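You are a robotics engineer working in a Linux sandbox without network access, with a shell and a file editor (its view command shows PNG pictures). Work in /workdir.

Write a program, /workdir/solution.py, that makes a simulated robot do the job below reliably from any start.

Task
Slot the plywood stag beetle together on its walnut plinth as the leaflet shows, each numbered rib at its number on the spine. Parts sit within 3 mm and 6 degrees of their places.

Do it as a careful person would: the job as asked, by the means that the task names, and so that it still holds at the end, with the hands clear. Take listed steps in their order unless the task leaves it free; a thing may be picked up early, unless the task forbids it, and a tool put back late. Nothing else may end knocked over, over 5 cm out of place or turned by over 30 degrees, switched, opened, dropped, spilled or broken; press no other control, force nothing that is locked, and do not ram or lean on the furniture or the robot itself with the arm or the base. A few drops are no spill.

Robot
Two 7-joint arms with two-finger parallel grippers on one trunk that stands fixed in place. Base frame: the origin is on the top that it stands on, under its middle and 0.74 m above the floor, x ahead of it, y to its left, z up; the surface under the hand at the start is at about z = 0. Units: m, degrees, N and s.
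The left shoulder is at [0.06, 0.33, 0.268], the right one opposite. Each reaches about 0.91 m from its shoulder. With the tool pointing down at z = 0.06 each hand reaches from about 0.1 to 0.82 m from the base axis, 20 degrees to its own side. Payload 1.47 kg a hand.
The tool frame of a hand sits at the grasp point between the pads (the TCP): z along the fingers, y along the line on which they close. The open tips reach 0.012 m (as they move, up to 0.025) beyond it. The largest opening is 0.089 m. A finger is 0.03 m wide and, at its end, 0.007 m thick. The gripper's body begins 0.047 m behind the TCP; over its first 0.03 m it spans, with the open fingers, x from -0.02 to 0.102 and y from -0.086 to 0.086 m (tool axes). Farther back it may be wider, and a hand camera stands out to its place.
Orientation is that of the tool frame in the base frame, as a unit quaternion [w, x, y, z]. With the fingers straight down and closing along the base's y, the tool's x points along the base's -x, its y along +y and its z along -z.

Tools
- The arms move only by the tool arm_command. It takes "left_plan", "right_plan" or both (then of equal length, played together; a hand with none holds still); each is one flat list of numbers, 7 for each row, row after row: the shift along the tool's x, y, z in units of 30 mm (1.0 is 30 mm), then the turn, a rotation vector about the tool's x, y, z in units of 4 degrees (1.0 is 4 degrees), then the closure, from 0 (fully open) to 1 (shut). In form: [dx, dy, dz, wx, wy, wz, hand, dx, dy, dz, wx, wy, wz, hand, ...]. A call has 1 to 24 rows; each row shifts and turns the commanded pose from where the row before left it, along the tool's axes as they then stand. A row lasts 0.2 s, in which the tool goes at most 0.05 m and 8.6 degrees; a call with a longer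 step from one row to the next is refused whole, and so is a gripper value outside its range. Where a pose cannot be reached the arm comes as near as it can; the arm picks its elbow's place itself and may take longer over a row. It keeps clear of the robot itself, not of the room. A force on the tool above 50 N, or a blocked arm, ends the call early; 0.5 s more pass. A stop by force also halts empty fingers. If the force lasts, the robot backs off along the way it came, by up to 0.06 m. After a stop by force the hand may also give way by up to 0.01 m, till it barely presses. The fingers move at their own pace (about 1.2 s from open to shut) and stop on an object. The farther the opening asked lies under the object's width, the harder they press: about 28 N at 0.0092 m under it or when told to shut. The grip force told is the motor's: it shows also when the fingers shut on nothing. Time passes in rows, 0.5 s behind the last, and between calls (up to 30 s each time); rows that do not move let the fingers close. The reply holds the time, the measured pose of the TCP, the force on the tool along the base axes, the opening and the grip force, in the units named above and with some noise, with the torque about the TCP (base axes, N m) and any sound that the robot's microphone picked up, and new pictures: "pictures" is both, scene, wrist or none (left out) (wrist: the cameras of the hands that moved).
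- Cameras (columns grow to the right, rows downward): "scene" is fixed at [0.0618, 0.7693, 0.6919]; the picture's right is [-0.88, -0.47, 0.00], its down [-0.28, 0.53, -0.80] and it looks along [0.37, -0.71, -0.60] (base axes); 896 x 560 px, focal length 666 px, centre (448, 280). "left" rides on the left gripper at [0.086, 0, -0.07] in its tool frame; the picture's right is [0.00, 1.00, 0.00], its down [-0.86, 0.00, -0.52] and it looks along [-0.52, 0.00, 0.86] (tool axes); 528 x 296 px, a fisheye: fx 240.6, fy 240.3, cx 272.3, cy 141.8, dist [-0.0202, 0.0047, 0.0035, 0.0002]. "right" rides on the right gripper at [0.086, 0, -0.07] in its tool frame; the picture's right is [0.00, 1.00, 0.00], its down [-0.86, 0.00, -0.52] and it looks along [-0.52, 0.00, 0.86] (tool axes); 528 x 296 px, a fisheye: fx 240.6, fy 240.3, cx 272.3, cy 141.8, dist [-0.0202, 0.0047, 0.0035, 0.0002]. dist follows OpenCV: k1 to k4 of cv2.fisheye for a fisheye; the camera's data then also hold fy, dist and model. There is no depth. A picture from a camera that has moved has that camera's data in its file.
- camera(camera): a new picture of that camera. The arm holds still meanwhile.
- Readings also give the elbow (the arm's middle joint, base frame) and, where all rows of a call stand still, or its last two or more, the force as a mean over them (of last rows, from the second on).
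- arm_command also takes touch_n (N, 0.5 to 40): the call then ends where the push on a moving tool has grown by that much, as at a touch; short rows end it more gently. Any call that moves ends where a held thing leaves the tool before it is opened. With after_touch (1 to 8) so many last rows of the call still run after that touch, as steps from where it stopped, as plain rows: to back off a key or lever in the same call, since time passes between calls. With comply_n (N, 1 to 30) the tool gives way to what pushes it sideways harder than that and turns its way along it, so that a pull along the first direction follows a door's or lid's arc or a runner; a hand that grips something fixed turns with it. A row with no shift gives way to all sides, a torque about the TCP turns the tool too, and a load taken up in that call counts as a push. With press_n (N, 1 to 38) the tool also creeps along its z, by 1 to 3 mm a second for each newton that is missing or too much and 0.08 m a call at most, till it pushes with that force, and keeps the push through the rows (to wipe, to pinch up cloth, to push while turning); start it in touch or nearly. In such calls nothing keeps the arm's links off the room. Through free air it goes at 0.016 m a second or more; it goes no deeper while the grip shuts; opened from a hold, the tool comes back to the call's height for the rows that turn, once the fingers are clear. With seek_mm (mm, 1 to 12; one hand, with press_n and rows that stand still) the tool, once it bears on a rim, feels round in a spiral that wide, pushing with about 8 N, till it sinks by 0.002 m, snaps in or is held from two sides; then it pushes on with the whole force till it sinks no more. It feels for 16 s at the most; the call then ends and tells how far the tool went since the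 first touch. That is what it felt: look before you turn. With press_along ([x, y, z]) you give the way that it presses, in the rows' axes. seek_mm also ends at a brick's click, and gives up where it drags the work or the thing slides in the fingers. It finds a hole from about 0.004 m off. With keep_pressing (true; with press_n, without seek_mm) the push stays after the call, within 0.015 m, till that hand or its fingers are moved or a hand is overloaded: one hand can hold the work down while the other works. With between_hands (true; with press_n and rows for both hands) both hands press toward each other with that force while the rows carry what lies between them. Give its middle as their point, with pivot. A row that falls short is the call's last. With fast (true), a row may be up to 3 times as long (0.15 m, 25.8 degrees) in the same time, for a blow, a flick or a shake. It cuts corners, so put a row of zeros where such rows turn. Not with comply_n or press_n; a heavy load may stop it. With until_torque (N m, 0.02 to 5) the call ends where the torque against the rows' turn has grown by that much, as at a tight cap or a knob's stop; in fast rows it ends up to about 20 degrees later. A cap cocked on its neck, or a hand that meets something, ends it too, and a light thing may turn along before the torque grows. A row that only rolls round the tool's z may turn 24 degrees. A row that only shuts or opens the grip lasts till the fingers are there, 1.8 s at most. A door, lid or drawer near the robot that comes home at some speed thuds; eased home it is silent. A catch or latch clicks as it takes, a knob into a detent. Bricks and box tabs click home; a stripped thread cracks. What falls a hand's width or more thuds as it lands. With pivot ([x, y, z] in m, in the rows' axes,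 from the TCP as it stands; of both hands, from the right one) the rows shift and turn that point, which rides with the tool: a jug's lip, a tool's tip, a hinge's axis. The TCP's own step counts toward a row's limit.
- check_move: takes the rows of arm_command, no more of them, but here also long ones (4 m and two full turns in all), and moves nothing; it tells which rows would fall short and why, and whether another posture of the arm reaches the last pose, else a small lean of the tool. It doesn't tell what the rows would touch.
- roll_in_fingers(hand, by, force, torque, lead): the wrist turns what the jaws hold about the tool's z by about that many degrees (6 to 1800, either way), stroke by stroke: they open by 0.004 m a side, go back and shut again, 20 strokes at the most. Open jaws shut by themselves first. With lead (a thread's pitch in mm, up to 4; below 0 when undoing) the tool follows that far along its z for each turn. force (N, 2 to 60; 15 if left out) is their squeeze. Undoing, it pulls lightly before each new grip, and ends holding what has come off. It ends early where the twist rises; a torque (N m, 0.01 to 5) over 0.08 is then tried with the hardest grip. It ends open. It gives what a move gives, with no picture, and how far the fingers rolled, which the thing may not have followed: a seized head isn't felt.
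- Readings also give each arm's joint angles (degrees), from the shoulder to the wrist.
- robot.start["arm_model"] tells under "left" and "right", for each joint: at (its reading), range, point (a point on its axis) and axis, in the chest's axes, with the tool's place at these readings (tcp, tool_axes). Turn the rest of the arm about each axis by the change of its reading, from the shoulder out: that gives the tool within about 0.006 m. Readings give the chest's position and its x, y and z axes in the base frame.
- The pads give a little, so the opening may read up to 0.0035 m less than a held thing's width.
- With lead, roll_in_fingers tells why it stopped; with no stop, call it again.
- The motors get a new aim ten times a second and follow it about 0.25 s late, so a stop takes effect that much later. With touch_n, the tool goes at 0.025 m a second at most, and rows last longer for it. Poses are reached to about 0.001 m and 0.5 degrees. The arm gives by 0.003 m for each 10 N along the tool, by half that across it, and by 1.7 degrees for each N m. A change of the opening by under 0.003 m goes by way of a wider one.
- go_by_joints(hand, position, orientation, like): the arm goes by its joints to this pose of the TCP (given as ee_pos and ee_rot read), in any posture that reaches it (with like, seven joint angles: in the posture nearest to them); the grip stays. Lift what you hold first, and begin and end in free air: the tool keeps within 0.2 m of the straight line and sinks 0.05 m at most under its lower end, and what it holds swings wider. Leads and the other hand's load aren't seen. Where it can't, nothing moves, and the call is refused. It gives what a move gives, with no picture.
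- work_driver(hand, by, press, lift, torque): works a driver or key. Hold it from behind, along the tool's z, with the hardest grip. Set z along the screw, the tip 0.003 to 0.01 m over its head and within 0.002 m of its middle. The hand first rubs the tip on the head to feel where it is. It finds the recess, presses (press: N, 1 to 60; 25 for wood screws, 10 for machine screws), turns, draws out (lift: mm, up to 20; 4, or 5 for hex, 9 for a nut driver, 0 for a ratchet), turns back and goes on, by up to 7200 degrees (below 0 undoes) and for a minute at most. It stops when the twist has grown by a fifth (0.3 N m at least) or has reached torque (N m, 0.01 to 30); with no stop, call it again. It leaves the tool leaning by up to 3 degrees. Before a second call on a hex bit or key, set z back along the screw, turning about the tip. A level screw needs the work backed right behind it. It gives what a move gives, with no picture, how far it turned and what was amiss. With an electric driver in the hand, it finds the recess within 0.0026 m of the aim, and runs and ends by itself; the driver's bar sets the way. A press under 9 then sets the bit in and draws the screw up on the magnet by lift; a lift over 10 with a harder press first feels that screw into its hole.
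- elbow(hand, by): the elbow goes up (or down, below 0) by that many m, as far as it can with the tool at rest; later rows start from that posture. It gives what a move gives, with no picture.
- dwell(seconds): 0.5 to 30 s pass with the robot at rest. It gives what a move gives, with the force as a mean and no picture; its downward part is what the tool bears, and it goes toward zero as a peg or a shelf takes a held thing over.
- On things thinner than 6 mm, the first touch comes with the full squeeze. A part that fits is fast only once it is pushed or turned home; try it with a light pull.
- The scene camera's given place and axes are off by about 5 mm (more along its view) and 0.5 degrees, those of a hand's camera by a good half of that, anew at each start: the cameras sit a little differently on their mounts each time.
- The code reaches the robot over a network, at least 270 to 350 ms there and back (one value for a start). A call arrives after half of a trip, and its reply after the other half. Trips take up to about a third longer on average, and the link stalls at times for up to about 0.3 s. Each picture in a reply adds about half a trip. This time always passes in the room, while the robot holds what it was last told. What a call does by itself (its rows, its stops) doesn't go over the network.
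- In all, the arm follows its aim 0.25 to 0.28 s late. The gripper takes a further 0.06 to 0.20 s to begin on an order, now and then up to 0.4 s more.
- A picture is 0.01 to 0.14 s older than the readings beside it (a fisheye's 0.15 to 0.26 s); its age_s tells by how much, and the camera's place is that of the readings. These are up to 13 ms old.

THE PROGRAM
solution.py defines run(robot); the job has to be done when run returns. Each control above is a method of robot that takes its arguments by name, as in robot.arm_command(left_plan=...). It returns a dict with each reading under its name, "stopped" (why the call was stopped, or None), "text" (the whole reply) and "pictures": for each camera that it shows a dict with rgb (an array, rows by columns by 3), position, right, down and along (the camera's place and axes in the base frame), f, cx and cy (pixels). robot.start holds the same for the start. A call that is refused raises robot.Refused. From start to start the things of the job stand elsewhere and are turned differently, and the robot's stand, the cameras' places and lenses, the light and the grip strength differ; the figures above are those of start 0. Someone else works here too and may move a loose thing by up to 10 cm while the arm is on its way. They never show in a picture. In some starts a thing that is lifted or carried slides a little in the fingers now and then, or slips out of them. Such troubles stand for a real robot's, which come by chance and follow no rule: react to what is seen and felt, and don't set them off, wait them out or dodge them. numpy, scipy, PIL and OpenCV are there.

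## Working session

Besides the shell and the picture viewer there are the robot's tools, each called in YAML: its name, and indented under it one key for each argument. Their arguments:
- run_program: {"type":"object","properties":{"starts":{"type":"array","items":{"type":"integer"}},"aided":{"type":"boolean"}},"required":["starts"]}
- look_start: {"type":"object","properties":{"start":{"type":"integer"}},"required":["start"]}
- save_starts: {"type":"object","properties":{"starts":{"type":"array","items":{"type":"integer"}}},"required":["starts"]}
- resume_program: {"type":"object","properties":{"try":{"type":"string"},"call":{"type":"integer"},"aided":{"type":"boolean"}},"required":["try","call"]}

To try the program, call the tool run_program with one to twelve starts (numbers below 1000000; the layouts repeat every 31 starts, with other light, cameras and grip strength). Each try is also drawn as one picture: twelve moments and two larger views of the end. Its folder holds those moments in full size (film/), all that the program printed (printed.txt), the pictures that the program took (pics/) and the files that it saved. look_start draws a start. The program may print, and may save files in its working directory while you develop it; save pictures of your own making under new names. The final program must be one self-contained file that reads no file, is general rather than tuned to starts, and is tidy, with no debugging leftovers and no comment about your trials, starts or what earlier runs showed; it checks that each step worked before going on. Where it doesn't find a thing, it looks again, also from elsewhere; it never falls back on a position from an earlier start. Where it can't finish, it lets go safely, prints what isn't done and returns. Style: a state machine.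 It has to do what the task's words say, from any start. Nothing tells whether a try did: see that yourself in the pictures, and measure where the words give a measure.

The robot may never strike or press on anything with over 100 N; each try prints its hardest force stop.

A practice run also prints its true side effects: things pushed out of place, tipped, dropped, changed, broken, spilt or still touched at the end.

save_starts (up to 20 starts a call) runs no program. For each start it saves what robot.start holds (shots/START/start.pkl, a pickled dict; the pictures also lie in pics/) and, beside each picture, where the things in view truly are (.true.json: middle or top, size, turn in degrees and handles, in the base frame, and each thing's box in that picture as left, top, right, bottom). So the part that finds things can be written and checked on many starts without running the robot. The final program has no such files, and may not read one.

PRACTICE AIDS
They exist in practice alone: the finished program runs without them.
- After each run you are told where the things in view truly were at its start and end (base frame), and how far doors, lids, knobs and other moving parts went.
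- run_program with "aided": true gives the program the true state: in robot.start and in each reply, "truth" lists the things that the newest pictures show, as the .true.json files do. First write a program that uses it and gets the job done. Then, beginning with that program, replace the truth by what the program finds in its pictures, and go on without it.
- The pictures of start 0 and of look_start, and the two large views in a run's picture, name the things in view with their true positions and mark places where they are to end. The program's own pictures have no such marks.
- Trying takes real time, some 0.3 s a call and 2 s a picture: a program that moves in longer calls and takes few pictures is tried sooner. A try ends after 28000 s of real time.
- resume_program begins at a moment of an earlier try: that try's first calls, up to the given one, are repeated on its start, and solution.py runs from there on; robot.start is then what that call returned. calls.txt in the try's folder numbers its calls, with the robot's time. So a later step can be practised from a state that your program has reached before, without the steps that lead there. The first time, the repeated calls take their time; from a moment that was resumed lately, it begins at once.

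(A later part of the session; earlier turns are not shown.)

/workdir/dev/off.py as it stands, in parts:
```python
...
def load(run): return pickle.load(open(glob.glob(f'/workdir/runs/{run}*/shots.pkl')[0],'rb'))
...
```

```bash
cd /workdir && cat src/h_scout.py src/c_kit.py
```

```text
# ---------------------------------------------------------------- looking around

ROUGHLY = (5, 5, 2, 0, 0, 3)   # uncertainties: mm along and degrees about a thing's axes
SLID = (3, 3, 0, 0, 0, 1)
RESTING = (5, 5, 0, 0, 0, 10)
MOUNTED = (3.5, 3, 3.5, 0.3, 0.3, 0.3)
IN_SLOT = (0.5, 0.3, 0.2, 2, 0.3, 0.3)
AS_GRIPPED = (0.4, 0.2, 0.4, 0.3, 0.7, 0.3)
IN_FINGERS = (2, 0.2, 2, 0.5, 3, 0.5)
SLIPPED = (2.5, 0.2, 2.5, 0.5, 5, 0.5)
IN_MODEL = (0.6, 0.6, 0.3, 0.8, 0.4, 0.3)
ANYHOW = (1.5, 1.5, 3, 2, 2, 2)
ASKEW = (2, 2, 3, 5, 5, 3)
# where the left hand looks for an overview, as x, y, azimuth, elevation; the right hand mirrors it
LOOKOUTS = (230, 110, 140, 85), (490, 170, 180, 98), (530, 440, 180, 98), (300, 520, 180, 98), (130, 600, 250, 90)


def sights(distances, azimuths, elevations, slack=(0, 20, -20, 40, -40)):
    """Ways of looking, (cost, distance, azimuth, elevation); earlier distances and elevations are preferred."""
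    return [(near + low + abs(off) / 25, distance, azimuth + off, elevation)
            for near, distance in enumerate(distances) for low, elevation in enumerate(elevations)
            for azimuth in azimuths for off in slack]


class Scout:
    """Finds the things on the table."""

    def __init__(self, kit, arms):
        self.kit, self.arms = kit, arms
        self.views, self.rounds, self.calibrated = [], 0, False

    def survey(self):
        self.overview()
        self.find_furniture()
        if not self.calibrated:
            self.calibrate(self.views + self.circle_plinth(12))
            self.calibrated = True
        for part in reversed(self.kit.parts):
            if part.local is None and not any(self.find_seated(part, seat) for seat in part.haunts):
                self.find_loose(part)

    def fit(self, views, thing, uncertainty, reaches=(6, 2)):
        """Fits a thing, with what it carries, from where it is believed to be."""
        return Fit(views, self.kit.things(), self.kit.stack(thing), {thing: uncertainty}).run(reaches)

    def confirm(self, views, thing):
        """Makes sure that a thing on the table has stayed where it was, and refines its pose."""
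        fit = self.fit(views, thing, SLID)
        if fit.denies(thing, 0.62):
            fit.undo()
            raise Lost(thing)

    def find_in_fingers(self, views, part, trust):
        """Fits a held part anew, where the views speak for that by more than the trust in its believed pose."""
        believed, middle = part.local, shift(*apply(part.local, part.middle))
        unmoved = self.fit(views, part, AS_GRIPPED, (2,))
        unmoved.undo()
        best = self.fit(views, part, IN_FINGERS, (6, 3, 2))
        if best.denies(part, 0.8) and not part.glossy:
            slides = [shift(*-drop * part.parent.pose[2, :3] * (1, 0, 1)) @ middle @ turn(y=angle) @ inverse(middle) @ believed
                      for drop in (2, 7, 12, 17) for angle in (0, 8, -8, 17, -17)]
            self.settle(views, part, slides, SLIPPED)
            slid = self.fit(views, part, IN_FINGERS, (2, 2))
            best = slid if slid.beats(best, 0.4) else best
        best.place(best.value)
        if not best.beats(unmoved, trust):
            part.local = believed

    def sits_well(self, views, part):
        """Whether a part shows just where its seat should hold it."""
        believed = part.pose @ shift(*part.middle)
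        fit = Fit(views, self.kit.things(), [part], {part: ANYHOW}).run((8, 3, 2))
        distance, angle = separation(believed, part.pose @ shift(*part.middle))
        fit.undo()
        if fit.denies(part, 0.4):
            raise Lost(part)
        return distance < 2.7 and angle < 5.5

    def watch(self, stance, part):
        """The other hand's picture, if it can take one, of a held part and of the place where it is to go."""
        arm = stance.arm
        keep_clear = arm.balls([arm.joints, stance.joints])
        target = (apply(stance.pose, part.middle) + part.centre) / 2
        azimuths = heading(stance.pose) + np.array([90, -90])
        try:
            return [arm.other.look(target, sights((190, 240, 300), azimuths, (25, 38, 50), range(-60, 61, 15)), keep_clear)]
        except NoWay:
            return []

    def overview(self):
        """New pictures of the whole table, from other places than the last time."""
        nearer, aside = 40 - 40 * cos(137 * self.rounds), 70 * sin(137 * self.rounds)
        self.views, self.rounds = [], self.rounds + 1
        for arm, (x, y, azimuth, elevation) in itertools.product(self.arms, LOOKOUTS):
            with suppress(NoWay):
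                self.views.append(arm.look((x - nearer, y * arm.side + aside, 0),
                                           sights([430], [azimuth * arm.side], [elevation, elevation - 10])))
        if len(self.views) < len(LOOKOUTS):
            raise Trouble("the table cannot be overlooked")

    def arms_for(self, target):
        """The arms, the one first for which the target lies better."""
        return sorted(self.arms, key=lambda arm: abs(math.dist(target[:2], arm.linkage.shoulder[:2]) - 380))

    def settle(self, views, thing, poses, uncertainty, reaches=(6, 2)):
        """Fits a thing, with what it carries, from each pose on its carrier. Leaves it at the best fit."""
        fits = []
        for pose in poses:
            thing.local = pose
            fits.append(self.fit(views, thing, uncertainty, reaches))
        best = max(fits, key=Fit.evidence)
        best.place(best.value)
        return best

    def find_slab(self, slab, kind):
        """Finds a rack or the plinth in the overview."""
        if slab.known:
            with suppress(Lost):
                return self.confirm(self.views, slab)
        before, fits = slab.local, []
        for pose in Chart(self.views, []).rectangles(kind, slab, 2):
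            view = min(self.views, key=lambda view: view.off_centre(pose[:3, 3]))
            fits.append(self.settle([view], slab, [pose @ turn(z=angle) for angle in (0, 90, 180, 270)], ROUGHLY))
        best = max(fits, key=Fit.support, default=None)
        if best is None or best.support() < 0.65:
            slab.local = before
            raise Trouble(f"the {slab.name} is not to be seen")
        best.place(best.value)
        slab.local[2, 3] = 0

    def find_furniture(self):
        kit = self.kit
        for slab, kind in ((kit.plinth, is_walnut), (kit.racks[0], is_ply), (kit.racks[1], is_ply)):
            self.find_slab(slab, kind)
        self.calibrate(self.views)
        if not kit.leaflet.known:
            feet = Chart(self.views, kit.things()).leaflet_foot()
            if not feet or self.settle(self.views, kit.leaflet, feet, (6, 15, 0, 0, 0, 2), (14, 4, 2)).support() < 0.35:
                kit.leaflet.local = None
                raise Trouble("the leaflet is not to be seen")
            kit.extinguisher.local = shift(y=kit.leaflet.pose[1, 3])

    def calibrate(self, views):
        """Fits where the cameras sit on the hands together with the plinth and the racks."""
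        slabs = [self.kit.plinth, *self.kit.racks]
        free = {**dict.fromkeys(slabs, SLID), **{arm.camera: MOUNTED for arm in self.arms if not self.calibrated}}
        return Fit(views, self.kit.things(), slabs, free).run((8, 3, 2))

    @staticmethod
    def circle(arm, centre):
        """Close pictures of a point from as many of three sides as the arm gets to."""
        views, bearing = [], math.degrees(math.atan2(*(centre - arm.linkage.shoulder)[1::-1]))
        for side, elevations in ((100, (55, 65)), (180, (85, 95)), (-100, (55, 65))):
            with suppress(NoWay):
                views.append(arm.look(centre, sights((220, 270), [bearing + side], elevations)))
        return views

    def circle_plinth(self, height):
        return [view for arm in self.arms[::-1] for view in self.circle(arm, apply(self.kit.plinth.pose, (0, 0, height)))]

    def close_views(self, centre):
        """Pictures of a point from close by, eked out with the overview where too few can be had."""
        views = []
        for arm in self.arms_for(centre):
            views += self.circle(arm, centre) if len(views) < 3 else []
        return views + sorted(self.views, key=lambda view: view.off_centre(centre))[:max(3 - len(views), 0)]

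    def find_seated(self, part, seat):
        """Looks for a part in a seat, where it may also sit askew or too high."""
        views = self.close_views(apply(seat.pose, part.middle))
        part.sit(seat)
        with suppress(Lost):
            enough = 0.5 if seat is part.goal else 0.67
            if self.sits_well(views, part) and self.fit(views, part, IN_SLOT, (3, 2)).support(part) > enough:
                return True
        raised = [shift(z=share * seat.stroke) @ seat.place for share in (0, 0.25, 0.5, 0.75, 1)]
        part.done = False
        if self.settle(views, part, raised, ASKEW, (8, 3, 2)).support(part) < 0.6:
            part.local = None
        return part.known

    def recognise(self, views, part, spot):
        """The pose in which the views show a loose part near a spot, if they do."""
        things, part.parent = self.kit.things(), None
        if part.glossy:
            near = np.linalg.norm(GRID - spot[:2], axis=-1) < 50
            poses = [shift(*place) @ rest for surface in LEVELS
                     for place in Chart(views, things, surface).spots(part, near, 1) for rest in part.rests]
            found = poses and self.settle(views, part, poses, RESTING, (7, 3, 2)).support() > 0.3
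            found = found and self.settle(views, part, [part.either_way_up(views)], RESTING, (3, 2)).support() > 0.45
        else:
            askew = self.settle(views, part, Hunt(views, things, part, spot).poses(), ASKEW, (4, 2, 2))
            pose, square = part.pose, self.settle(views, part, [levelled(part)], RESTING, (3, 2))
            best = askew if askew.beats(square, 0.15 if part.distance(pose, part.pose) > 2.5 else 0.6) else square
            best.place(best.value)
            found = best.evidence() > 45
        pose, part.local = part.local, None
        return pose if found else None

    def likely_spots(self, part):
        """Spots along a part's last way, and those where the overview shows patches of its colour."""
        likelihood = (np.abs(GRID - (285, self.kit.leaflet.pose[1, 3])) < (355, 620)).all(-1)
        if part.trail:
            start, end = part.trail[0], part.trail[-1]
            way = np.linspace(start, end, 1 + math.ceil((math.dist(start, end) - 30) / 130))
            likelihood = likelihood * (1 + 2 * np.exp(-(np.linalg.norm(GRID[..., None, :] - way, axis=-1).min(-1) / 150) ** 2))
            yield from np.insert(way, 2, 16, axis=1)
        for surface in LEVELS if part.trail else [TABLE]:
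            yield from Chart(self.views, self.kit.things(), surface).spots(part, likelihood, 4 if surface == TABLE else 2)

    def find_loose(self, part):
        """Looks closely at the likely spots, and once more where the part turns up far aside."""
        for spot in self.likely_spots(part):
            pose = self.recognise(self.close_views(spot), part, spot)
            if pose is not None and math.dist(spot, apply(pose, part.middle)) > 40:
                spot = apply(pose, part.middle)
                pose = self.recognise(self.close_views(spot), part, spot)
            if pose is not None:
                return part.found_loose(pose)
        raise Trouble(f"the {part.name} is not to be seen")
# ---------------------------------------------------------------- the kit

Grasp = namedtuple("Grasp", "tool width cost")   # the tool's pose in the part's frame

SPINE = shift(5, 0, 46)   # the spine's place on the plinth
ACROSS = turn(z=90)
RACK_FLOOR = 6
LIGHTLY = 1.5   # newtons; much more ahead of the front legs would lever the tail out of the plinth
LEANS = range(-60, 61, 15)

# name: place along the plinth, foot from the middle, place in the rack
ARCHES = {"wide": (-72, 52, (63, 98)), "medium": (-6, 46, (-63, 102)), "narrow": (65, 40, (63, 58))}
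# number: place along the spine, width, height, depth of the slot, place in the rack
RIBS = {1: (-110, 44, 32, 13, (-63, -68)), 2: (-88, 68, 40, 17, (63, -62)),
        3: (-66, 84, 47, 20, (-63, 0)), 4: (-44, 94, 51, 22, (-63, 68)),
        5: (-22, 100, 53, 24, (63, 18)), 6: (0, 88, 51, 22, (-63, 34)),
        7: (26, 78, 44, 19, (63, -22)), 8: (48, 62, 40, 17, (-63, -34))}


class Seat(namedtuple("Seat", "base place stroke snug force", defaults=[0, 7])):
    """A place for a part on a base.

    The part slides down into it by a stroke, the last of which is snug, and may be pushed with this force.
    """

    @property
    def pose(self):
        return self.base.pose @ self.place


class Part(Thing):
    """A piece of the model: where a rack holds it, its seat in the model, how it may be held."""

    def __init__(self, name, prisms, rack, place, goal, grasps, symmetry=180):
        super().__init__(name, prisms)
        self.parent, self.local, self.goal, self.grasps = rack, place, goal, grasps
        self.turns = [turn(z=angle) for angle in range(0, 360, symmetry)]   # that leave it looking the same
        self.stands = []   # seats in which it can be set down for a new grasp
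        self.beds = []   # where it can be laid down, to get at it from all sides
        self.haunts = [Seat(rack, place, 10)] if rack else []   # seats in which to look for it first
        self.spare_grasps = []   # for when it has fallen
        self.trail = []   # the last two spots at which it was taken up or lost
        self.done = False

    def sit(self, seat):
        self.parent, self.local, self.done = seat.base, seat.place, seat is self.goal

    def leave_trail(self):
        if self.known:
            self.trail = [*self.trail[-1:], self.centre[:2]]

    def lose(self):
        self.leave_trail()
        self.parent, self.local, self.done = None, None, False

    def found_loose(self, pose):
        """Takes note of where the part lies. One that belongs flat, like the head, is the same either side up."""
        over = self.high[2] == 6 and pose[2, 2] < 0
        self.attach(None, pose @ shift(z=6) @ turn(x=180) if over else pose)
        if pose[2, 2] < 0.99 or pose[2, 3] > 3 or self.trail:
            self.grasps, self.spare_grasps = self.grasps + self.spare_grasps, []

    def distance(self, a, b):
        """How far any bit of the part moves between two poses, apart from turns that leave it the same."""
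        ends = self.points[::9]
        return min(np.linalg.norm(apply(a @ symmetry, ends) - apply(b, ends), axis=1).max() for symmetry in self.turns)


def grasp(x, z, lean=0, cost=0.0, width=6, frame=np.eye(4)):
    """A grasp from above with the middle of the finger tips at (x, z), leaning toward positive x."""
    tool = frame @ shift(x, 0, z) @ turn(y=lean) @ DOWN @ shift(z=-tip_reach(width))
    return Grasp(tool, width, cost + abs(lean) / 10)


def corner_grasp(x, z, lean, width=6, frame=np.eye(4)):
    """A leaning grasp with the lower corner of the finger tips at (x, z)."""
    return grasp(x - math.copysign(16 * cos(lean), lean), z + 16 * abs(sin(lean)), lean, 0, width, frame)


def beside_slot(z, floor, cost=0.0):
    """Grasps that leave the middle of a cross piece free for the spine."""
    return [grasp(side * (5 + 16 * cos(lean)), max(z, floor + 2 + 16 * sin(lean)), side * lean, cost)
            for side in (1, -1) for lean in range(0, 61, 15)]


def edge_grasps(sheet, x):
    """Grasps across the height of a sheet that lies on either face."""
    strip = sheet.points[np.abs(sheet.points[:, 0] - x) < 15.5, 2]
    return [grasp(x, -1.7, 0, 4, round(np.ptp(strip)), shift(z=strip.min() + np.ptp(strip) / 2) @ turn(x=angle))
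            for angle in (90, -90)]


def face_grasps(sheet):
    """Grasps from all around on the outermost bits of a sheet."""
    grasps = []
    for lean in range(0, 361 // len(sheet.turns) + 1, 30):
        x, _, z = sheet.points[np.argmax(sheet.points @ (sin(lean) + 0.05, 0, cos(lean)))]
        grasps.append(grasp(x - 13 * sin(lean), z - 13 * cos(lean), lean)._replace(cost=7))
    return grasps


def make_plinth():
    holes = [rectangle(x, side * foot, 6.3, 10.3) for x, foot, _ in ARCHES.values() for side in (1, -1)]
    holes.append(rectangle(-5, -63, 40.3, 6.3))
    return Thing("plinth", [lying([rectangle(0, 0, 228, 154, 8)], 0, 12, BLACK, BLACK, 10),
                            lying([rectangle(0, 0, 220, 146, 8), *holes], 12, 24, WALNUT, BURNT, 6)])


class Rack(Thing):
    """A board with slots, each (x, y, length). Blurred by shadows, these are drawn but not used as edges."""

    def __init__(self, name, slots):
        outline = rectangle(0, 0, 260, 250, 10)
        super().__init__(name, [lying([outline], 0, 16, PLY, BURNT, 6)])
        holes = [rectangle(x, y, length + 0.6, 6.4) for x, y, length in slots]
        self.prisms, self.slots = [lying([outline, *holes], 0, 16, PLY, BURNT)], slots

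    def stands(self, part):
        foot = np.ptp(part.points[part.points[:, 2] < 10, 0])
        return [Seat(self, shift(x, y, RACK_FLOOR), 10) for x, y, length in self.slots if length > foot - 0.5]


def make_leaflet():
    """The board that leans back from its foot, which runs along y."""
    return Thing("leaflet", [Prism([rectangle(152, 0, 304, 424)], 3, turn(y=-61), PAPER, PAPER, 12)])


def make_extinguisher():
    """The room that the fire extinguisher takes past the table's far right corner, from the table's middle."""
    return Thing("fire extinguisher", [lying([rectangle(665, -875, 200, 600)], 0, 480, UNKNOWN, UNKNOWN, 100)])


def make_arch(name, rack, plinth):
    x, foot, seat = ARCHES[name]
    under = [(16, 34), (16, 41.5), (foot - 11.5, 49), (foot - 5, 19), (foot - 5, 0), (foot + 5, 0)]
    over = [(16, 58), (16, 50.5), (foot - 11, 58.7), (foot - 4.7, 56), (foot + 5, 17.5)]
    top = mirrored([(3.15, 46), (3.15, 58), *over])
    return Part(name + " leg arch", upright(mirrored(under), top, BLACK, BLACK), rack, shift(*seat, RACK_FLOOR),
                Seat(plinth, shift(x, 0, 12) @ ACROSS, 12, 8, 10), [grasp(0, 37, lean) for lean in LEANS])


def make_spine(rack, plinth):
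    bottom = [(-127, 28), (-113, 11), (-91, 0), (91, 0), (126, 33)]
    top = [(-122, 41), (-114, 47), (-107, 52), (-92, 57), (-85, 60), (-70, 64.5), (-63, 67), (-48, 69.5),
           (-41, 71), (-26, 72.5), (-19, 72.5), (-4, 71), (4, 70), (12, 65), (16, 63), (30, 63), (44, 61),
           (51, 58), (58, 56), (62, 46), (81.9, 46), (82, 66), (110, 66), (110.1, 46), (126, 46)]
    bottom = notched(bottom, [(x - SPINE[0, 3], 12) for x, _, _ in ARCHES.values()])
    top = notched(top, [(x, 26 + depth) for x, _, _, depth, _ in RIBS.values()] + [(72, 34), (96, 59)])
    return Part("spine", upright(bottom, top, SHADED_PLY, BURNT), rack, shift(2, 100, RACK_FLOOR),
                Seat(plinth, SPINE, 24, 8, 10), [grasp(-8, 44, lean) for lean in LEANS], 360)


def make_rib(number, rack, spine):
    x, width, height, depth, seat = RIBS[number]
    bottom = notched([(-width / 2, 0), (width / 2, 0)], [(0, depth)])
    top = notched(dome(width, height, 3.5), [(-20, 21), (20, 21)] if 2 <= number <= 5 else [])
    colour = RED if number <= 6 else BLACK
    return Part(f"rib {number}", upright(bottom, top, colour, colour), rack, shift(*seat, RACK_FLOOR),
                Seat(spine, shift(x, 0, 26) @ ACROSS, height - 4, depth - 4, 7 if number > 1 else 3.5),
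                beside_slot(max(height - 27, 14.5), 10))


def make_neck(spine):
    bottom = notched(mirrored([(14, 0), (24, 12)]), [(0, 12)])
    return Part("neck", upright(bottom, mirrored([(24, 24)]), SHADED_PLY, BURNT), None, None,
                Seat(spine, shift(72, 0, 22) @ ACROSS, 24, 8, 6), beside_slot(9, 0) + beside_slot(13, 10, 3))


def make_rail(side, rack, spine):
    bottom = notched([(-45, 0), (45, 0)], [(x, 6) for x in (-33, -11, 11, 33)])
    grasps = [grasp(-11, 33), grasp(-24, 30, -19), corner_grasp(5, 29.5, 15), corner_grasp(1.5, 28, 30),
              corner_grasp(-2, 28.5, 45), corner_grasp(-2, 28.5, -45)]
    return Part(f"{'left' if side > 0 else 'right'} wing rail", upright(bottom, dome(90, 40, 7), SHADED_PLY, BURNT),
                rack, shift(-62 * side, 55, RACK_FLOOR), Seat(spine, shift(-55, 20 * side, 41.7), 34, 3), grasps)


def make_head(rack, spine):
    half = [(-32, 19), (-29.5, 24.5), (-24, 27), (27, 27), (32, 25.5), (35, 22), (52, 29), (74, 25.5), (88, 11),
            (88, 5), (81, 5), (70.5, 18), (66.5, 18.5), (63.5, 11.5), (60, 11.5), (55, 20.5), (52, 20.5), (36, 13)]
    outline = half + [(x, -y) for x, y in half[::-1]]
    holes = [rectangle(0, 0, 28.3, 6.3), circle(24, 15, 2.7), circle(24, -15, 2.7)]
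    return Part("head", [lying([outline, *holes], 0, 6, GREY, BLACK)], rack, shift(-58, -72, 26),
                Seat(spine, shift(96, 0, 46), 20, 16.5, LIGHTLY), [grasp(12, -3, lean, width=54) for lean in LEANS], 360)


class Eye(Part):
    """A domed bead on a stem."""

    glossy = True

    def __init__(self, side, head):
        solids = [lying([circle(0, 0, 2.5)], 0, 5, YELLOW, YELLOW), lying([circle(0, 0, 6.3)], 5, 13.2, YELLOW, YELLOW),
                  Ball(6.3, shift(z=13.2), YELLOW)]
        grasps = [grasp(x, 8, 0, x / 8, 13, ACROSS) for x in (0, 7, 10.5)]
        grasps += [corner_grasp(x, 6.8, lean, 13, ACROSS) for x, lean in ((6, 15), (3, 30), (1, 45), (-4.5, 90))]
        grasps.append(grasp(-4.5, -12, 90, 0, 5, ACROSS))   # by the stem, to pass it to the other hand
        super().__init__(f"{'left' if side > 0 else 'right'} eye", solids, None, None,
                         Seat(head, shift(24, 15 * side, 1), 5, 2.5, LIGHTLY), grasps, 10)
        self.rests = [np.eye(4), *(turn(z=angle) @ shift(0, 12, 6.5) @ turn(x=90) for angle in range(0, 360, 15))]
        self.spare_grasps = [grasp(x, -4.5, 0, 9, 19, shift(z=9.7) @ turn(x=90) @ turn(y=90)) for x in (0, 11, -11)]
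        self.spare_grasps += [grasp(x, -5.2, 0, 9, 5, turn(x=180)) for x in (0, 11)]

    def either_way_up(self, views):
        """The pose, overturned if the eye stands and shows a shaded stem over a lit shoulder instead of a lit dome."""
        shades = np.zeros(2)
        for view in views:
            near = unit((view.pose - self.pose)[:2, 3])
            shades += view.colours(view.project(self.pose[:3, 3] + [[(*2.5 * near, 17), (*4.5 * near, 14.5)]]))[0].sum(1)
        over = self.pose[2, 2] > 0.9 and shades[0] < 0.9 * shades[1]
        return self.pose @ shift(z=19.5) @ turn(x=180) if over else self.pose

    def contour(self, viewer):
        sight = unit(viewer - (0, 0, 13.2))
        side = unit(np.cross((0, 0, 1), sight))
        normals = circle(0, 0, 6.3) / 6.3 @ (side, np.cross(sight, side))
        normals = normals[normals[:, 2] > 0]
        flanks = [sign * radius * side + (0, 0, z) for sign in (1, -1)
                  for radius, heights in ((2.5, (1, 2.5, 4)), (6.3, (6, 7.5, 9, 10.5, 12))) for z in heights]
        rims = self.points[:, 2] < 6
        return (np.vstack([6.3 * normals + (0, 0, 13.2), flanks, self.points[rims]]),
                np.vstack([np.cross(sight, normals), [(0, 0, 1)] * len(flanks), self.tangents[rims]]))


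def make_plate(rack, plinth):
    prisms = upright(mirrored([(20, 0), (20, 12), (38, 12)]), mirrored([(38, 32)]), SHADED_PLY, BURNT)
    grasps = [corner_grasp(x, 14, lean, 76, turn(z=-90)) for x, lean in ((27, 0), (24, 10), (18, 20), (10, 35), (3, 50))]
    return Part("title plate", prisms, rack, shift(-62, 10, RACK_FLOOR),
                Seat(plinth, shift(-5, -63, 12), 12, 8), grasps)


def make_feeler(rack, spine):
    under = [(13, 0), (13, 4), (29.5, 8), (41, 23), (45, 25), (46.5, 29)]
    over = [(13, 14), (13, 10.3), (26, 13.4), (36.4, 27), (37, 32), (41.5, 33.8), (45, 32)]
    prisms = upright(notched(mirrored(under), [(0, 7)]), mirrored(over), BLACK, BLACK)
    grasps = [grasp(side * 38, 14.5 + lean / 4, side * lean) for side in (1, -1) for lean in (0, 15, 30)]
    return Part("feeler", prisms, rack, shift(63, -102, RACK_FLOOR),
                Seat(spine, shift(96, 0, 52) @ ACROSS, 14, 3.5, LIGHTLY), grasps)


class Kit:
    """All that stands on the table; the parts are listed in the leaflet's order."""

    def __init__(self):
        slots = [(*seat, 2 * foot + 10) for _, foot, seat in ARCHES.values()]
        slots += [(*seat, width) for _, width, _, _, seat in RIBS.values()] + [(63, -102, 64), (-63, -102, 48)]
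        ribs = Rack("rack of the ribs", slots)
        rest = Rack("rack of the spine", [(-3, 100, 214), (62, 55, 90), (-62, 55, 90), (-62, 10, 40), (50, 5, 5), (95, 5, 5)])
        self.plinth, self.racks, self.leaflet = make_plinth(), [ribs, rest], make_leaflet()
        self.extinguisher = make_extinguisher()
        self.spine = spine = make_spine(rest, self.plinth)
        self.neck, self.head = make_neck(spine), make_head(rest, spine)
        self.eyes = [Eye(1, self.head), Eye(-1, self.head)]
        self.arches = [make_arch(name, ribs, self.plinth) for name in ARCHES]
        self.parts = [*self.arches, spine, *(make_rib(number, ribs, spine) for number in RIBS), self.neck,
                      make_rail(1, rest, spine), make_rail(-1, rest, spine), self.head, *self.eyes,
                      make_plate(rest, self.plinth), make_feeler(ribs, spine)]
        for part in set(self.parts) - {self.head, *self.eyes}:
            waists = (0, 40) if part in self.arches else (-45, 35) if part is spine else (0, 17)
            part.spare_grasps = sum((edge_grasps(part, x) for x in waists), face_grasps(part))
            part.stands = ribs.stands(part) + rest.stands(part)
        spine.stands, self.head.stands = [Seat(rest, spine.local, 10)], [Seat(rest, self.head.local, 0)]
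        self.head.spare_grasps = [grasp(x, 1.3, 0, 4, 54) for x in (12, -9)]
        for eye in self.eyes:
            eye.stands = [Seat(rest, shift(x, y, 11), 5) for x, y, _ in rest.slots[-2:]]
            eye.beds = [Seat(rest, shift(75, -70, 16) @ pose, 3) for pose in eye.rests[1::6]]

    def scenery(self):
        return [thing for thing in (self.leaflet, self.extinguisher) if thing.known]

    def things(self):
        return self.scenery() + [thing for thing in (self.plinth, *self.racks, *self.parts) if thing.known]

    def resting(self, but=None):
        """The things that no hand holds."""
        return [thing for thing in self.things() if not thing.held and thing is not but]

    def todo(self):
        return [part for part in self.parts if not part.done]

    def earlier(self, part):
        """The parts still to be put in before this one."""
        return [other for other in self.parts[:self.parts.index(part)] if not other.done]

    def on(self, carrier):
        return [part for part in self.parts if part.parent is carrier and part.known]

    def stack(self, thing):
        """A thing and all that it carries."""
        return [thing, *(carried for part in self.on(thing) for carried in self.stack(part))]

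    def vacant(self, part, seat):
        """Whether a seat is free for a part, and leaves room for a hand at the loose ones."""
        return all(distance_to([other], apply(seat.pose, part.points), np.inf).min() > (5 if other.parent else 30)
                   for other in self.resting(part) if isinstance(other, Part))

    def around(self, part):
        """The parts that hem in a loose one, the nearest first."""
        gaps = {other: distance_to([other], apply(part.pose, part.points), np.inf).min() for other in self.todo()}
        return [other for other in sorted(gaps, key=gaps.get) if other is not part and gaps[other] < 25 and not part.parent]

    def room_for(self, thing, pose):
        """Whether the table is free for a thing at this pose."""
        others = [other for other in self.resting() if other.root is not thing]
        return distance_to(others, apply(shift(z=12) @ pose, thing.points)).min() > 10

    @contextmanager
    def imagining(self, parts):
        """For the while, takes these parts to be in their places."""
        before = [(part.parent, part.local) for part in parts]
        for part in parts:
            part.parent, part.local = part.goal.base, part.goal.place
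        yield
        for part, state in zip(parts, before):
            part.parent, part.local = state
```

```bash
cd /workdir && cat runs/029_start143/printed.txt | tail -30; sed -n 240,275p runs/029_start143/calls.txt | cut -c1-220; cat runs/029_start128/printed.txt | tail
```

```text
Trouble: the rib 1 has left the fingers
Trouble: the rib 1 has left the fingers
The beetle is complete.
240 596.2 s arm_command
241 597.4 s arm_command
242 603.5 s arm_command
243 605.3 s arm_command
244 608.1 s go_by_joints
245 610.2 s go_by_joints
246 615.3 s arm_command
247 616.3 s arm_command
248 620.3 s arm_command
249 621.9 s arm_command
250 624.3 s arm_command
251 627.4 s go_by_joints
252 630.3 s go_by_joints
253 631.3 s arm_command
254 633.1 s go_by_joints
255 634.1 s arm_command
256 636.7 s go_by_joints
257 637.7 s arm_command
258 640.7 s go_by_joints
259 641.7 s arm_command
260 644.1 s go_by_joints
261 645.1 s arm_command
262 648.2 s go_by_joints
263 649.2 s arm_command
264 651.0 s go_by_joints
265 652.1 s arm_command
266 654.8 s go_by_joints
267 655.8 s arm_command
268 658.0 s go_by_joints
269 659.0 s arm_command
270 661.6 s go_by_joints
271 662.6 s arm_command
272 673.0 s go_by_joints
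273 675.5 s go_by_joints
274 676.5 s arm_command
275 678.9 s go_by_joints
Trouble: the feeler does not go in
The beetle is complete.
```

```bash
cd /workdir && cat dev/rec.py | head -80; grep -n "" runs/029_start143/log.txt | grep -n "#24[4-9]\|#25[0-3]" | head -3; ls runs/029_start143
```

```text
# ---- dev only: recorder
import pickle, time, traceback
np.set_printoptions(suppress=True, precision=2, linewidth=200)
VIEWS = []
_view_init = View.__init__
def _rec_init(self, arm, picture, hands):
    _view_init(self, arm, picture, hands)
    k = arm.kit
    state = {t.name: (getattr(t.parent, 'name', None), t.local) for t in (k.plinth, *k.racks, k.leaflet, *k.parts)}
    VIEWS.append(dict(picture={n: picture[n] for n in ('rgb', 'f', 'fy', 'cx', 'cy', 'dist')}, hand=arm.name, hands=hands, tag=TAG[0], state=state,
                      cams={a.name: a.camera.local for a in (arm, arm.other)}, truth=LAST[0].get('truth'), call=CALLS[0]))
View.__init__ = _rec_init
TAG = ['']; LAST = [None]; CALLS = [0]; LOG = open('log.txt', 'w')
_call = Arm.call
def _rec_call(self, control, **a):
    try:
        r = _call(self, control, **a)
    except self.robot.Refused as e:
        print('   REFUSED', control, e, a, file=LOG, flush=True); raise
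    LAST[0] = r; CALLS[0] += 1
    extra = [l for l in r['text'].split('\n') if not l.startswith(('left_', 'right_', 'chest', 'time', 'left joints', 'right joints', 'picture'))]
    opts = {k: v for k, v in a.items() if k in ('touch_n', 'press_n', 'seek_mm', 'comply_n', 'pictures')}
    print('   #%d t=%.0f %s %s %s at' % (CALLS[0], r['time'], self.name[0], 'go' if control[0] == 'g' else 'r%d' % (len(a.get(self.name + '_plan', [])) // 7), opts or ''),
          self.pose[:3, 3].round(1), 'err', ((self.pose - self.aim)[:3, 3] if control[0] != 'g' else self.pose[:3, 3] - 1000 * np.array(a['position'])).round(1),
          'F', self.force.round(1), *(['rot', rotation_vector(self.pose @ inverse(AIM[0])).round(2)] if 'touch_n' in a and AIM else []), 'gap %.1f' % self.gap, self.joints.round() if control[0] == 'g' else '', *extra, file=LOG, flush=True)
    return r
Arm.call = _rec_call
AIM = []
_lower = Arm.lower
def _rec_lower(self, target, *a):
    AIM.append(target)
    try: return _lower(self, target, *a)
    finally: AIM.clear()
Arm.lower = _rec_lower
def dump():
    pickle.dump(VIEWS, open('views.pkl', 'wb'))
_fit_run = Fit.run
def _rec_run(self, *a, **k):
    _fit_run(self, *a, **k)
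    if not QUIET[0]:
        moved = ['%s %s' % (getattr(b, 'name', 'cam'), (np.r_[apply(inverse(o) @ b.local, b.middle) - b.middle, rotation_vector(inverse(o) @ b.local)]).round(1)) for b, o in self.origins.items()]
        print('     fit v%d' % (len(VIEWS) - 1), '%.2f' % self.support(), '|', *moved, '|', *['%s %d/%d' % (t.name, m.sum(), len(m)) for t, m in self.agreement.items() if t in self.origins], file=LOG, flush=True)
    return self
Fit.run = _rec_run
QUIET = [0]
_settle = Scout.settle
def _rec_settle(self, views, thing, *a, **k):
    QUIET[0] = 1
    try: f = _settle(self, views, thing, *a, **k)
    finally: QUIET[0] = 0
    if len(views) < 3 or f.evidence() > 0:
        print('     settle v%d' % (len(VIEWS) - 1), thing.name, len(views), '%.2f %.0f' % (f.support(), f.evidence()), thing.pose[:3, 3].round(1), rotation_vector(thing.pose).round(), file=LOG, flush=True)
    return f
Scout.settle = _rec_settle
def _traced(name):
    f = getattr(Job, name)
    def g(self, *a, **k):
        TAG[0] = '%s %s' % (name, self.part.name if self.part else '')
        print('==', TAG[0], file=LOG, flush=True)
        return f(self, *a, **k)
    g.__name__ = name
    setattr(Job, name, g)
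for _n in ('survey', 'pick', 'carry', 'insert', 'choose', 'verify', 'recover', 'align', 'release', 'search', 'hand_over', 'finish', 'approach', 'grip', 'review', 'give_up', 'draw_plinth'):
    if hasattr(Job, _n): _traced(_n)
_run = run
def run(robot):
    try: _run(robot)
    finally: dump()
363:363:   #244 t=610 l go  at [308.4 579.4 189.9] err [ 0.1 -0.9 -0.1] F [-0.8 -0.2  0.2] gap 46.2 [-43. -20.  -2. 144.  -1.  56.  46.]
364:364:   #245 t=615 l r12 {'touch_n': 6} at [309.  580.6 103.1] err [0.7 0.3 1.2] F [-0.1  1.3  0. ] gap 46.2 
365:365:   #246 t=616 l r1 {'pictures': 'wrist'} at [309.1 580.5 103. ] err [0.8 0.2 1.1] F [-0.3 -0.   0.1] gap 46.2 
calls.txt
film
film.png
log.txt
pics
printed.txt
solution.py
views.pkl
```

```bash
cd /workdir && sed -n 352,385p runs/029_start143/log.txt | cut -c1-260; grep -n "rib 1" runs/029_start143/log.txt | sed -n 1,80p | cut -c1-150 | tail -45
```

```text
   #238 t=595 l r6  at [ 416.4 -150.6   97.8] err [-0.9  0.   1.6] F [0.1 0.  0. ] gap 13.0 
== verify rib 8
   #239 t=596 l r1 {'pictures': 'wrist'} at [ 416.5 -150.7   97.4] err [-0.8 -0.1  1.2] F [-0.2  0.3  0.1] gap 13.0 
   #240 t=597 r r1 {'pictures': 'wrist'} at [ 258.  -528.1  330.1] err [ 0.  -0.1  0.1] F [-0.1  0.2  0.2] gap 89.1 
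     fit v79 0.97 | rack of the spine [-0.  -0.2  0.   0.   0.   0. ] | rack of the spine 246/247
     fit v79 0.88 | rib 8 [-0.  -0.2  0.5 -0.2  0.   0.1] | rib 8 72/80
== choose rib 8
== approach rib 1
   #241 t=604 l r1  at [ 416.5 -150.7   97.4] err [-0.8 -0.1  1.2] F [-0.2 -0.2  0.2] gap 46.2 
   #242 t=605 l r4  at [ 427.7 -105.   191.4] err [-0.4 -0.   1.4] F [ 0.2 -0.3 -0.1] gap 46.2 
   #243 t=608 l go  at [543.8 315.2 222.1] err [ 0.6 -0.3 -0.6] F [0.3 0.3 0.2] gap 46.2 [  9.  12.  -4. 101.  -8.  78.  94.]
   #244 t=610 l go  at [308.4 579.4 189.9] err [ 0.1 -0.9 -0.1] F [-0.8 -0.2  0.2] gap 46.2 [-43. -20.  -2. 144.  -1.  56.  46.]
   #245 t=615 l r12 {'touch_n': 6} at [309.  580.6 103.1] err [0.7 0.3 1.2] F [-0.1  1.3  0. ] gap 46.2 
   #246 t=616 l r1 {'pictures': 'wrist'} at [309.1 580.5 103. ] err [0.8 0.2 1.1] F [-0.3 -0.   0.1] gap 46.2 
     fit v80 0.76 | rib 1 [ 0.3 -0.   0.7  0.   0.1  0. ] | rib 1 28/35
== grip rib 1
   #247 t=620 l r13 {'touch_n': 4} at [309.3 580.2  43.1] err [0.3 0.2 1.2] F [0.2 0.5 0.3] gap 46.2 
   #248 t=622 l r1  at [309.1 580.   43.1] err [0.1 0.  1.2] F [0.1 0.2 0.1] gap 31.6 
   #249 t=624 l r8  at [309.  580.2 102.7] err [-0.   0.2  0.8] F [ 0.3 -0.2 -0.3] gap 31.6 
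== carry rib 1
== hand_over rib 1
== recover rib 1
== survey rib 1
   #250 t=630 l go  at [175.6  54.8 335.9] err [0.2 0.  0.7] F [-0.6 -0.1 -0.4] gap 0.0 [ 72. -49.   2. 143.  -9.  71.  35.]
   #251 t=631 l r1 {'pictures': 'wrist'} at [175.3  55.  335.3] err [-0.1  0.2  0.1] F [ 0. -0. -0.] gap 0.0 
   #252 t=633 l go  at [355.9 100.  321.6] err [ 0.6 -0.2  0.1] F [-0.2 -0.7  1. ] gap 0.0 [ 47. -38.   2. 143. -26.  56.  60.]
   #253 t=634 l r1 {'pictures': 'wrist'} at [355.6 100.1 321.6] err [ 0.3 -0.1  0.1] F [-0.1 -0.3  0.3] gap 0.0 
   #254 t=637 l go  at [395.1 371.1 321.5] err [-0.2  0.9 -0. ] F [ 0.4  0.  -0.1] gap 0.0 [ -9. -53.  -1. 154.   6.  49. -12.]
   #255 t=638 l r1 {'pictures': 'wrist'} at [395.3 370.7 321.7] err [0.  0.5 0.2] F [0.2 0.2 0. ] gap 0.0 
   #256 t=641 l go  at [165.7 450.5 322. ] err [0.4 0.3 0.5] F [0.3 0.3 0.4] gap 0.0 [-100.  -76.   -2.  154.   30.  106.  -93.]
   #257 t=642 l r1 {'pictures': 'wrist'} at [165.7 450.6 322. ] err [0.4 0.4 0.5] F [ 0.2 -0.   0. ] gap 0.0 
   #258 t=644 l go  at [ 75.5 481.4 332. ] err [ 0.4 -0.1  0. ] F [ 0.2  0.3 -0.7] gap 0.0 [-103.  -89.   -1.  156.   12.   94.  -31.]
   #259 t=645 l r1 {'pictures': 'wrist'} at [ 75.6 481.3 331.7] err [ 0.5 -0.2 -0.3] F [ 0.3  0.  -0. ] gap 0.0 
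   #260 t=648 r go  at [ 175.2 -194.2  335.7] err [-0.2  0.2  0.5] F [ 0.9  0.1 -0.6] gap 89.1 [ 55. -79.   1. 152.  -4.  89.  14.]
286:     settle v63 rib 1 3 0.74 36 [292.5 597.4  19.8] [-70.  71. -68.]
287:     settle v63 rib 1 3 0.74 38 [292.3 597.4  19. ] [-70.  68. -68.]
296:     settle v66 rib 1 3 0.71 32 [584.1 606.3  24.4] [-104. -107.  -29.]
313:     settle v71 rib 1 3 0.62 8 [580.6 704.6  28.1] [ 47. -20.  83.]
316:     settle v72 rib 1 3 0.76 26 [595.3 765.1  25.9] [  20. -139.  -33.]
323:     settle v75 rib 1 3 0.82 60 [292.6 597.3  19.8] [72. 70. 68.]
324:     settle v75 rib 1 3 0.81 64 [292.3 597.2  19. ] [69. 69. 69.]
325:== choose rib 1
359:== approach rib 1
366:     fit v80 0.76 | rib 1 [ 0.3 -0.   0.7  0.   0.1  0. ] | rib 1 28/35
367:== grip rib 1
371:== carry rib 1
372:== hand_over rib 1
373:== recover rib 1
374:== survey rib 1
406:     fit v93 0.33 | rib 1 [-0.6  0.7 -0.6 -0.5  0.1  0.1] | rib 1 16/47
413:     settle v96 rib 1 3 0.77 65 [482.3 487.5  19. ] [-63. -75.  77.]
414:     settle v96 rib 1 3 0.76 62 [482.3 487.4  19. ] [-65. -76.  76.]
421:     settle v99 rib 1 3 0.68 32 [482.  487.2  20. ] [ 79. -65. -62.]
422:     settle v99 rib 1 3 0.64 17 [482.2 487.5  19. ] [ 74. -62. -62.]
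433:     settle v102 rib 1 3 0.68 24 [580.  630.   -2.4] [ 4.  4. 95.]
450:     settle v107 rib 1 3 0.61 6 [575.3 670.8   4.1] [10. 22. 95.]
453:     settle v108 rib 1 3 0.75 26 [585.8 778.2   2.6] [ -12.   65. -164.]
463:     settle v111 rib 1 3 0.66 22 [482.3 487.8  18.8] [ 75. -63. -63.]
464:     settle v111 rib 1 3 0.68 31 [482.3 487.8  19. ] [ 73. -62. -62.]
471:     settle v114 rib 1 3 0.74 52 [482.2 487.5  18.7] [-65. -75.  77.]
472:     settle v114 rib 1 3 0.71 46 [482.2 487.6  19. ] [-65. -76.  76.]
473:== choose rib 1
474:== approach rib 1
478:     fit v115 0.69 | rib 1 [ 0.2  0.  -0.3  0.   0.   0. ] | rib 1 36/50
479:== grip rib 1
483:== carry rib 1
484:== hand_over rib 1
489:     fit v117 0.83 | rib 1 [-0.1  0.1 -0.   0.   0.   0. ] | rib 1 44/51
490:     fit v117 0.83 | rib 1 [-0.3  0.3 -0.   0.  -0.   0.4] | rib 1 44/51
497:== carry rib 1
501:== align rib 1
507:     fit v119 0.95 | rib 1 [-0. -0.  0.  0. -0. -0.] | rib 1 70/72
508:     fit v119 0.93 | rib 1 [-0.2 -0.1  0.3  0.1 -0.7 -0.1] | rib 1 71/74
509:== insert rib 1
513:== release rib 1
516:== verify rib 1
520:     fit v121 0.88 | rib 1 [ 0.1 -0.1 -0.3  0.6  0.1  0.1] | rib 1 57/63
521:== choose rib 1
1113:     fit v204 0.92 | rib 1 [ 0.1  0.1 -0.6  0.5 -0.1 -1.7] | rib 1 91/97
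```

```bash
cd /workdir && cat src/d_vision.py | sed -n 95,230p; cat dev/v.py | head -40
```

```text
        along = view.project(points + tangents @ thing.pose[:3, :3].T) - pixels
        distance = np.linalg.norm(points - view.pose[:3, 3], axis=1)
        keep = np.flatnonzero(view.shows(pixels, 5) & (np.linalg.norm(along, axis=1) * distance > 60))
        keep = keep[view.render(pixels[keep], things)[0] > distance[keep] - 0.7]
        normals = unit(along[keep])[:, ::-1] * (1, -1)
        expected = view.render(self.across(pixels[keep], normals, 4 * self.SPAN + 1.5, self.STEP / 4), things)[1]
        unknown = (expected[..., 2] == UNKNOWN[2]).any(1)
        middle = expected.shape[1] // 2
        contrast = np.linalg.norm(expected[:, middle + 1] - expected[:, middle - 2], axis=1)
        usable = (contrast > 35) & ~np.isnan(expected).any((1, 2))
        keep = keep[usable]
        self.points, self.pixels, self.normals = contour[keep], pixels[keep], normals[usable]
        self.reach = round(reach / self.STEP)
        self.scores = np.zeros((0, 2 * self.reach + 1))
        if len(keep):
            expected = expected[usable].reshape(len(keep), -1, 4, 3).mean(2)
            seen = view.colours(self.across(self.pixels, self.normals, self.SPAN + self.reach, self.STEP))
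            self.scores = self.correlate(expected @ HUE, seen @ HUE, np.zeros(len(keep), bool))
            if not thing.glossy:
                self.scores = np.maximum(self.scores, self.correlate(expected, seen, unknown[usable]))

    @staticmethod
    def across(pixels, normals, count, step):
        return pixels[:, None] + normals[:, None] * (np.arange(-count, count + 0.1) * step)[:, None]

    @staticmethod
    def correlate(expected, seen, unknown):
        """Normalised correlation of the colour slopes; against an unknown background, of either sign."""
        pattern = np.diff(cv2.GaussianBlur(expected, (9, 1), 1.5, borderType=cv2.BORDER_REPLICATE), axis=1)
        pattern[unknown] = pattern[unknown].mean(2, keepdims=True)
        strength = np.sqrt((pattern ** 2).sum((1, 2)))[:, None]
        windows = np.lib.stride_tricks.sliding_window_view(np.diff(seen, axis=1), pattern.shape[1], axis=1)
        channels = np.einsum("nsck,nkc->nsc", windows, pattern)
        product = np.where(unknown[:, None], np.sqrt(3 * (channels ** 2).sum(2)), channels.sum(2))
        floor = np.where(unknown[:, None], 6, 3 + 0.12 * strength)
        return product / strength / np.sqrt((windows ** 2).sum((2, 3)) + floor ** 2)

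    def offsets(self):
        """How far the edges have moved across themselves since the profiles were taken, in pixels."""
        return ((self.view.project(apply(self.thing.pose, self.points)) - self.pixels) * self.normals).sum(1)


class Fit:
    """Moves the free things (or cameras) until the edges of the watched things match the views.

    free maps each to its uncertainty: shifts along and turns about axes through its middle, which are
    its own if another thing carries it, and else those of the table or the hand.
    """

    def __init__(self, views, things, watched, free):
        self.views, self.things, self.watched = views, things, watched
        self.origins = {body: body.local for body in free}
        self.sigma = np.concatenate(list(free.values())).astype(float)
        self.axes = np.flatnonzero(self.sigma)
        self.value = np.zeros(len(self.axes))   # in units of the uncertainty
        self.agreement = {}

    def place(self, value):
        twists = np.zeros(len(self.sigma))
        twists[self.axes] = value * self.sigma[self.axes]
        for (body, origin), twist in zip(self.origins.items(), twists.reshape(-1, 6)):
            frame = origin @ shift(*body.middle)
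            frame = frame if isinstance(body.parent, Thing) else shift(*frame[:3, 3])
            body.local = frame @ shift(*twist[:3]) @ turn(*twist[3:]) @ inverse(frame) @ origin

    def undo(self):
        self.place(0 * self.value)

    def run(self, reaches=(6, 2)):
        for number, reach in enumerate(reaches):
            edges = [Edges(view, thing, self.things, reach) for view in self.views for thing in self.watched]
            scores = np.vstack([e.scores for e in edges])
            owners = np.repeat([self.watched.index(e.thing) for e in edges], [len(e.scores) for e in edges])
            slopes = np.zeros((len(scores), len(self.axes)))
            for axis, nudge in enumerate(0.01 * np.eye(len(self.axes))):
                self.place(self.value + nudge)
                slopes[:, axis] = np.concatenate([e.offsets() for e in edges]) / 0.01
            step = self.search(scores, slopes) if number == 0 and reach > 2 else 0 * self.value
            step, matched = self.polish(scores, slopes, step)
            self.value = self.value + step
            self.place(self.value)
            self.agreement = {thing: matched[owners == k] for k, thing in enumerate(self.watched)}
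        return self

    def search(self, scores, slopes):
        """The step with the best total score, by ever finer random sampling."""
        random, best = np.random.default_rng(0), 0 * self.value
        rows = np.arange(0, len(scores), 1 + len(scores) // 400)
        if not len(rows):
            return best
        for spread, blur in ((1.2, 2.5), (0.5, 1.5), (0.2, 1), (0.07, 0.5)):
            merit = cv2.GaussianBlur(np.clip(scores[rows], 0, 1) ** 2, (13, 1), blur)
            merit = np.pad(merit, ((0, 0), (1, 1)), constant_values=0.05)
            trials = np.vstack([best, best + spread * random.standard_normal((1500, len(best)))])
            columns = np.rint(trials @ slopes[rows].T / Edges.STEP).astype(int) + merit.shape[1] // 2
            total = merit[np.arange(len(rows)), np.clip(columns, 0, merit.shape[1] - 1)].mean(1)
            best = trials[np.argmax(total - 0.003 * ((trials + self.value) ** 2).sum(1))]
        return best

    def polish(self, scores, slopes, step):
        """Robust least squares on the nearest peaks of the scores; also tells which edges then match."""
        before, peak, after = scores[:, :-2], scores[:, 1:-1], scores[:, 2:]
        columns = np.arange(peak.shape[1]) - peak.shape[1] // 2
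        places = (columns + 0.5 * (after - before) / np.maximum(2 * peak - before - after, 1e-6)) * Edges.STEP
        places = np.where((peak > before) & (peak >= after) & (peak > 0.5), places, 99)
        rows = np.arange(len(scores))
        for tolerance in (1.5, 1.0, 0.6, 0.5, 0.5):
            misses = places - (slopes @ step)[:, None]
            nearest = np.abs(misses).argmin(1)
            miss = misses[rows, nearest]
            weight = peak[rows, nearest] ** 2 / (1 + (miss / tolerance) ** 2) ** 2 * (np.abs(miss) < 3)
            normal = slopes.T @ (weight[:, None] * slopes) + np.eye(len(step))
            step = step + np.linalg.solve(normal, slopes.T @ (weight * miss) - self.value - step)
        return step, np.abs(miss) < 1

    def support(self, *things):
        """The share of these things' expected edges that the views really show."""
        matched = np.concatenate([self.agreement[thing] for thing in things or self.watched])
        return matched.sum() / (len(matched) + 2)

    def denies(self, thing, share):
        """Whether clearly less than this share of a thing's expected edges shows."""
        matched = self.agreement[thing]
        return matched.sum() + 2 < share * len(matched)

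    def evidence(self):
        """The edges that show, less a penalty for those that should and do not."""
        matched = np.concatenate(list(self.agreement.values()))
        return matched.sum() - 1.5 * (~matched).sum()

    def beats(self, other, margin):
        """Whether this is a good fit, and better than another by a margin for each edge."""
        edges = sum(map(len, self.agreement.values()))
        return self.support() > 0.66 and self.evidence() > other.evidence() + margin * (edges + 18)


"""python dev/v.py RUN START:VIEW[:thing][:stateview] ... -> pics/v.png  (overlay, state as at the given later view)"""
exec(open('/workdir/dev/off.py').read())
import os
run=sys.argv[1]; ims=[]; labs=[]; C={}
for a in sys.argv[2:]:
    s,v,*r=a.split(':'); v=int(v)
    if s not in C: C[s]=views_of(run,s,True)[0]
    V=C[s]; kit=Kit(); w=V[int(r[1])] if len(r)>1 else V[v]; N=restore(kit,w)
    name=r[0] if r and r[0] else V[v].tag.split(' ',1)[1]
    if name=='-': ims.append(255*(V[v].image/255)**0.7)
    else: ims.append(overlay(V[v],[N[name]],kit.things(),int(os.environ.get('Z',3)),(528,296)))
    labs.append('%s v%d %s %s'%(s,v,V[v].arm.name,V[v].tag))
sheet(ims,int(os.environ.get('C',3)),'v',labs)
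```

```bash
cd /workdir && cat dev/t9.py; python - <<'E'
import pickle, numpy as np, cv2
V=pickle.load(open('runs/029_start143/views.pkl','rb'))
ims=[V[i]['picture']['rgb'] for i in (61,62,63,64,65,66,97,98,99)]
g=np.vstack([np.hstack(ims[i:i+3]) for i in (0,3,6)])
cv2.imwrite('pics/w.png',g[...,::-1])
E
```

```text
exec(open('/workdir/dev/off.py').read())
LAY=pickle.load(open('dev/lay31.pkl','rb'))
def setup(s):
    job=Job(Obj(start=pickle.load(open(f'shots/{s}/start.pkl','rb')))); kit=job.kit
    for t in (kit.plinth,*kit.racks,kit.leaflet,kit.neck,*kit.eyes): t.local=LAY[s][t.name]
    if kit.leaflet.local is None: kit.leaflet.local=shift(530 if kit.racks[0].local[0,3]>340 else 481,np.mean([r.local[1,3] for r in kit.racks]))
    kit.extinguisher.local=shift(y=kit.leaflet.local[1,3])
    for e,x in zip(kit.eyes,(50,95)):
        if e.local is None: e.parent,e.local=kit.racks[1],shift(x,5,11)
    return job,kit
def setup_run(run,s,v):
    """job with the state believed at view v of a run"""
    job=Job(Obj(start=pickle.load(open(f'shots/{s%31}/start.pkl','rb')))); kit=job.kit
    V=views_of(run,s,True)[0]; restore(kit,V[v])
    for p in kit.parts: p.done=p.parent is p.goal.base
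    return job,kit,V
```

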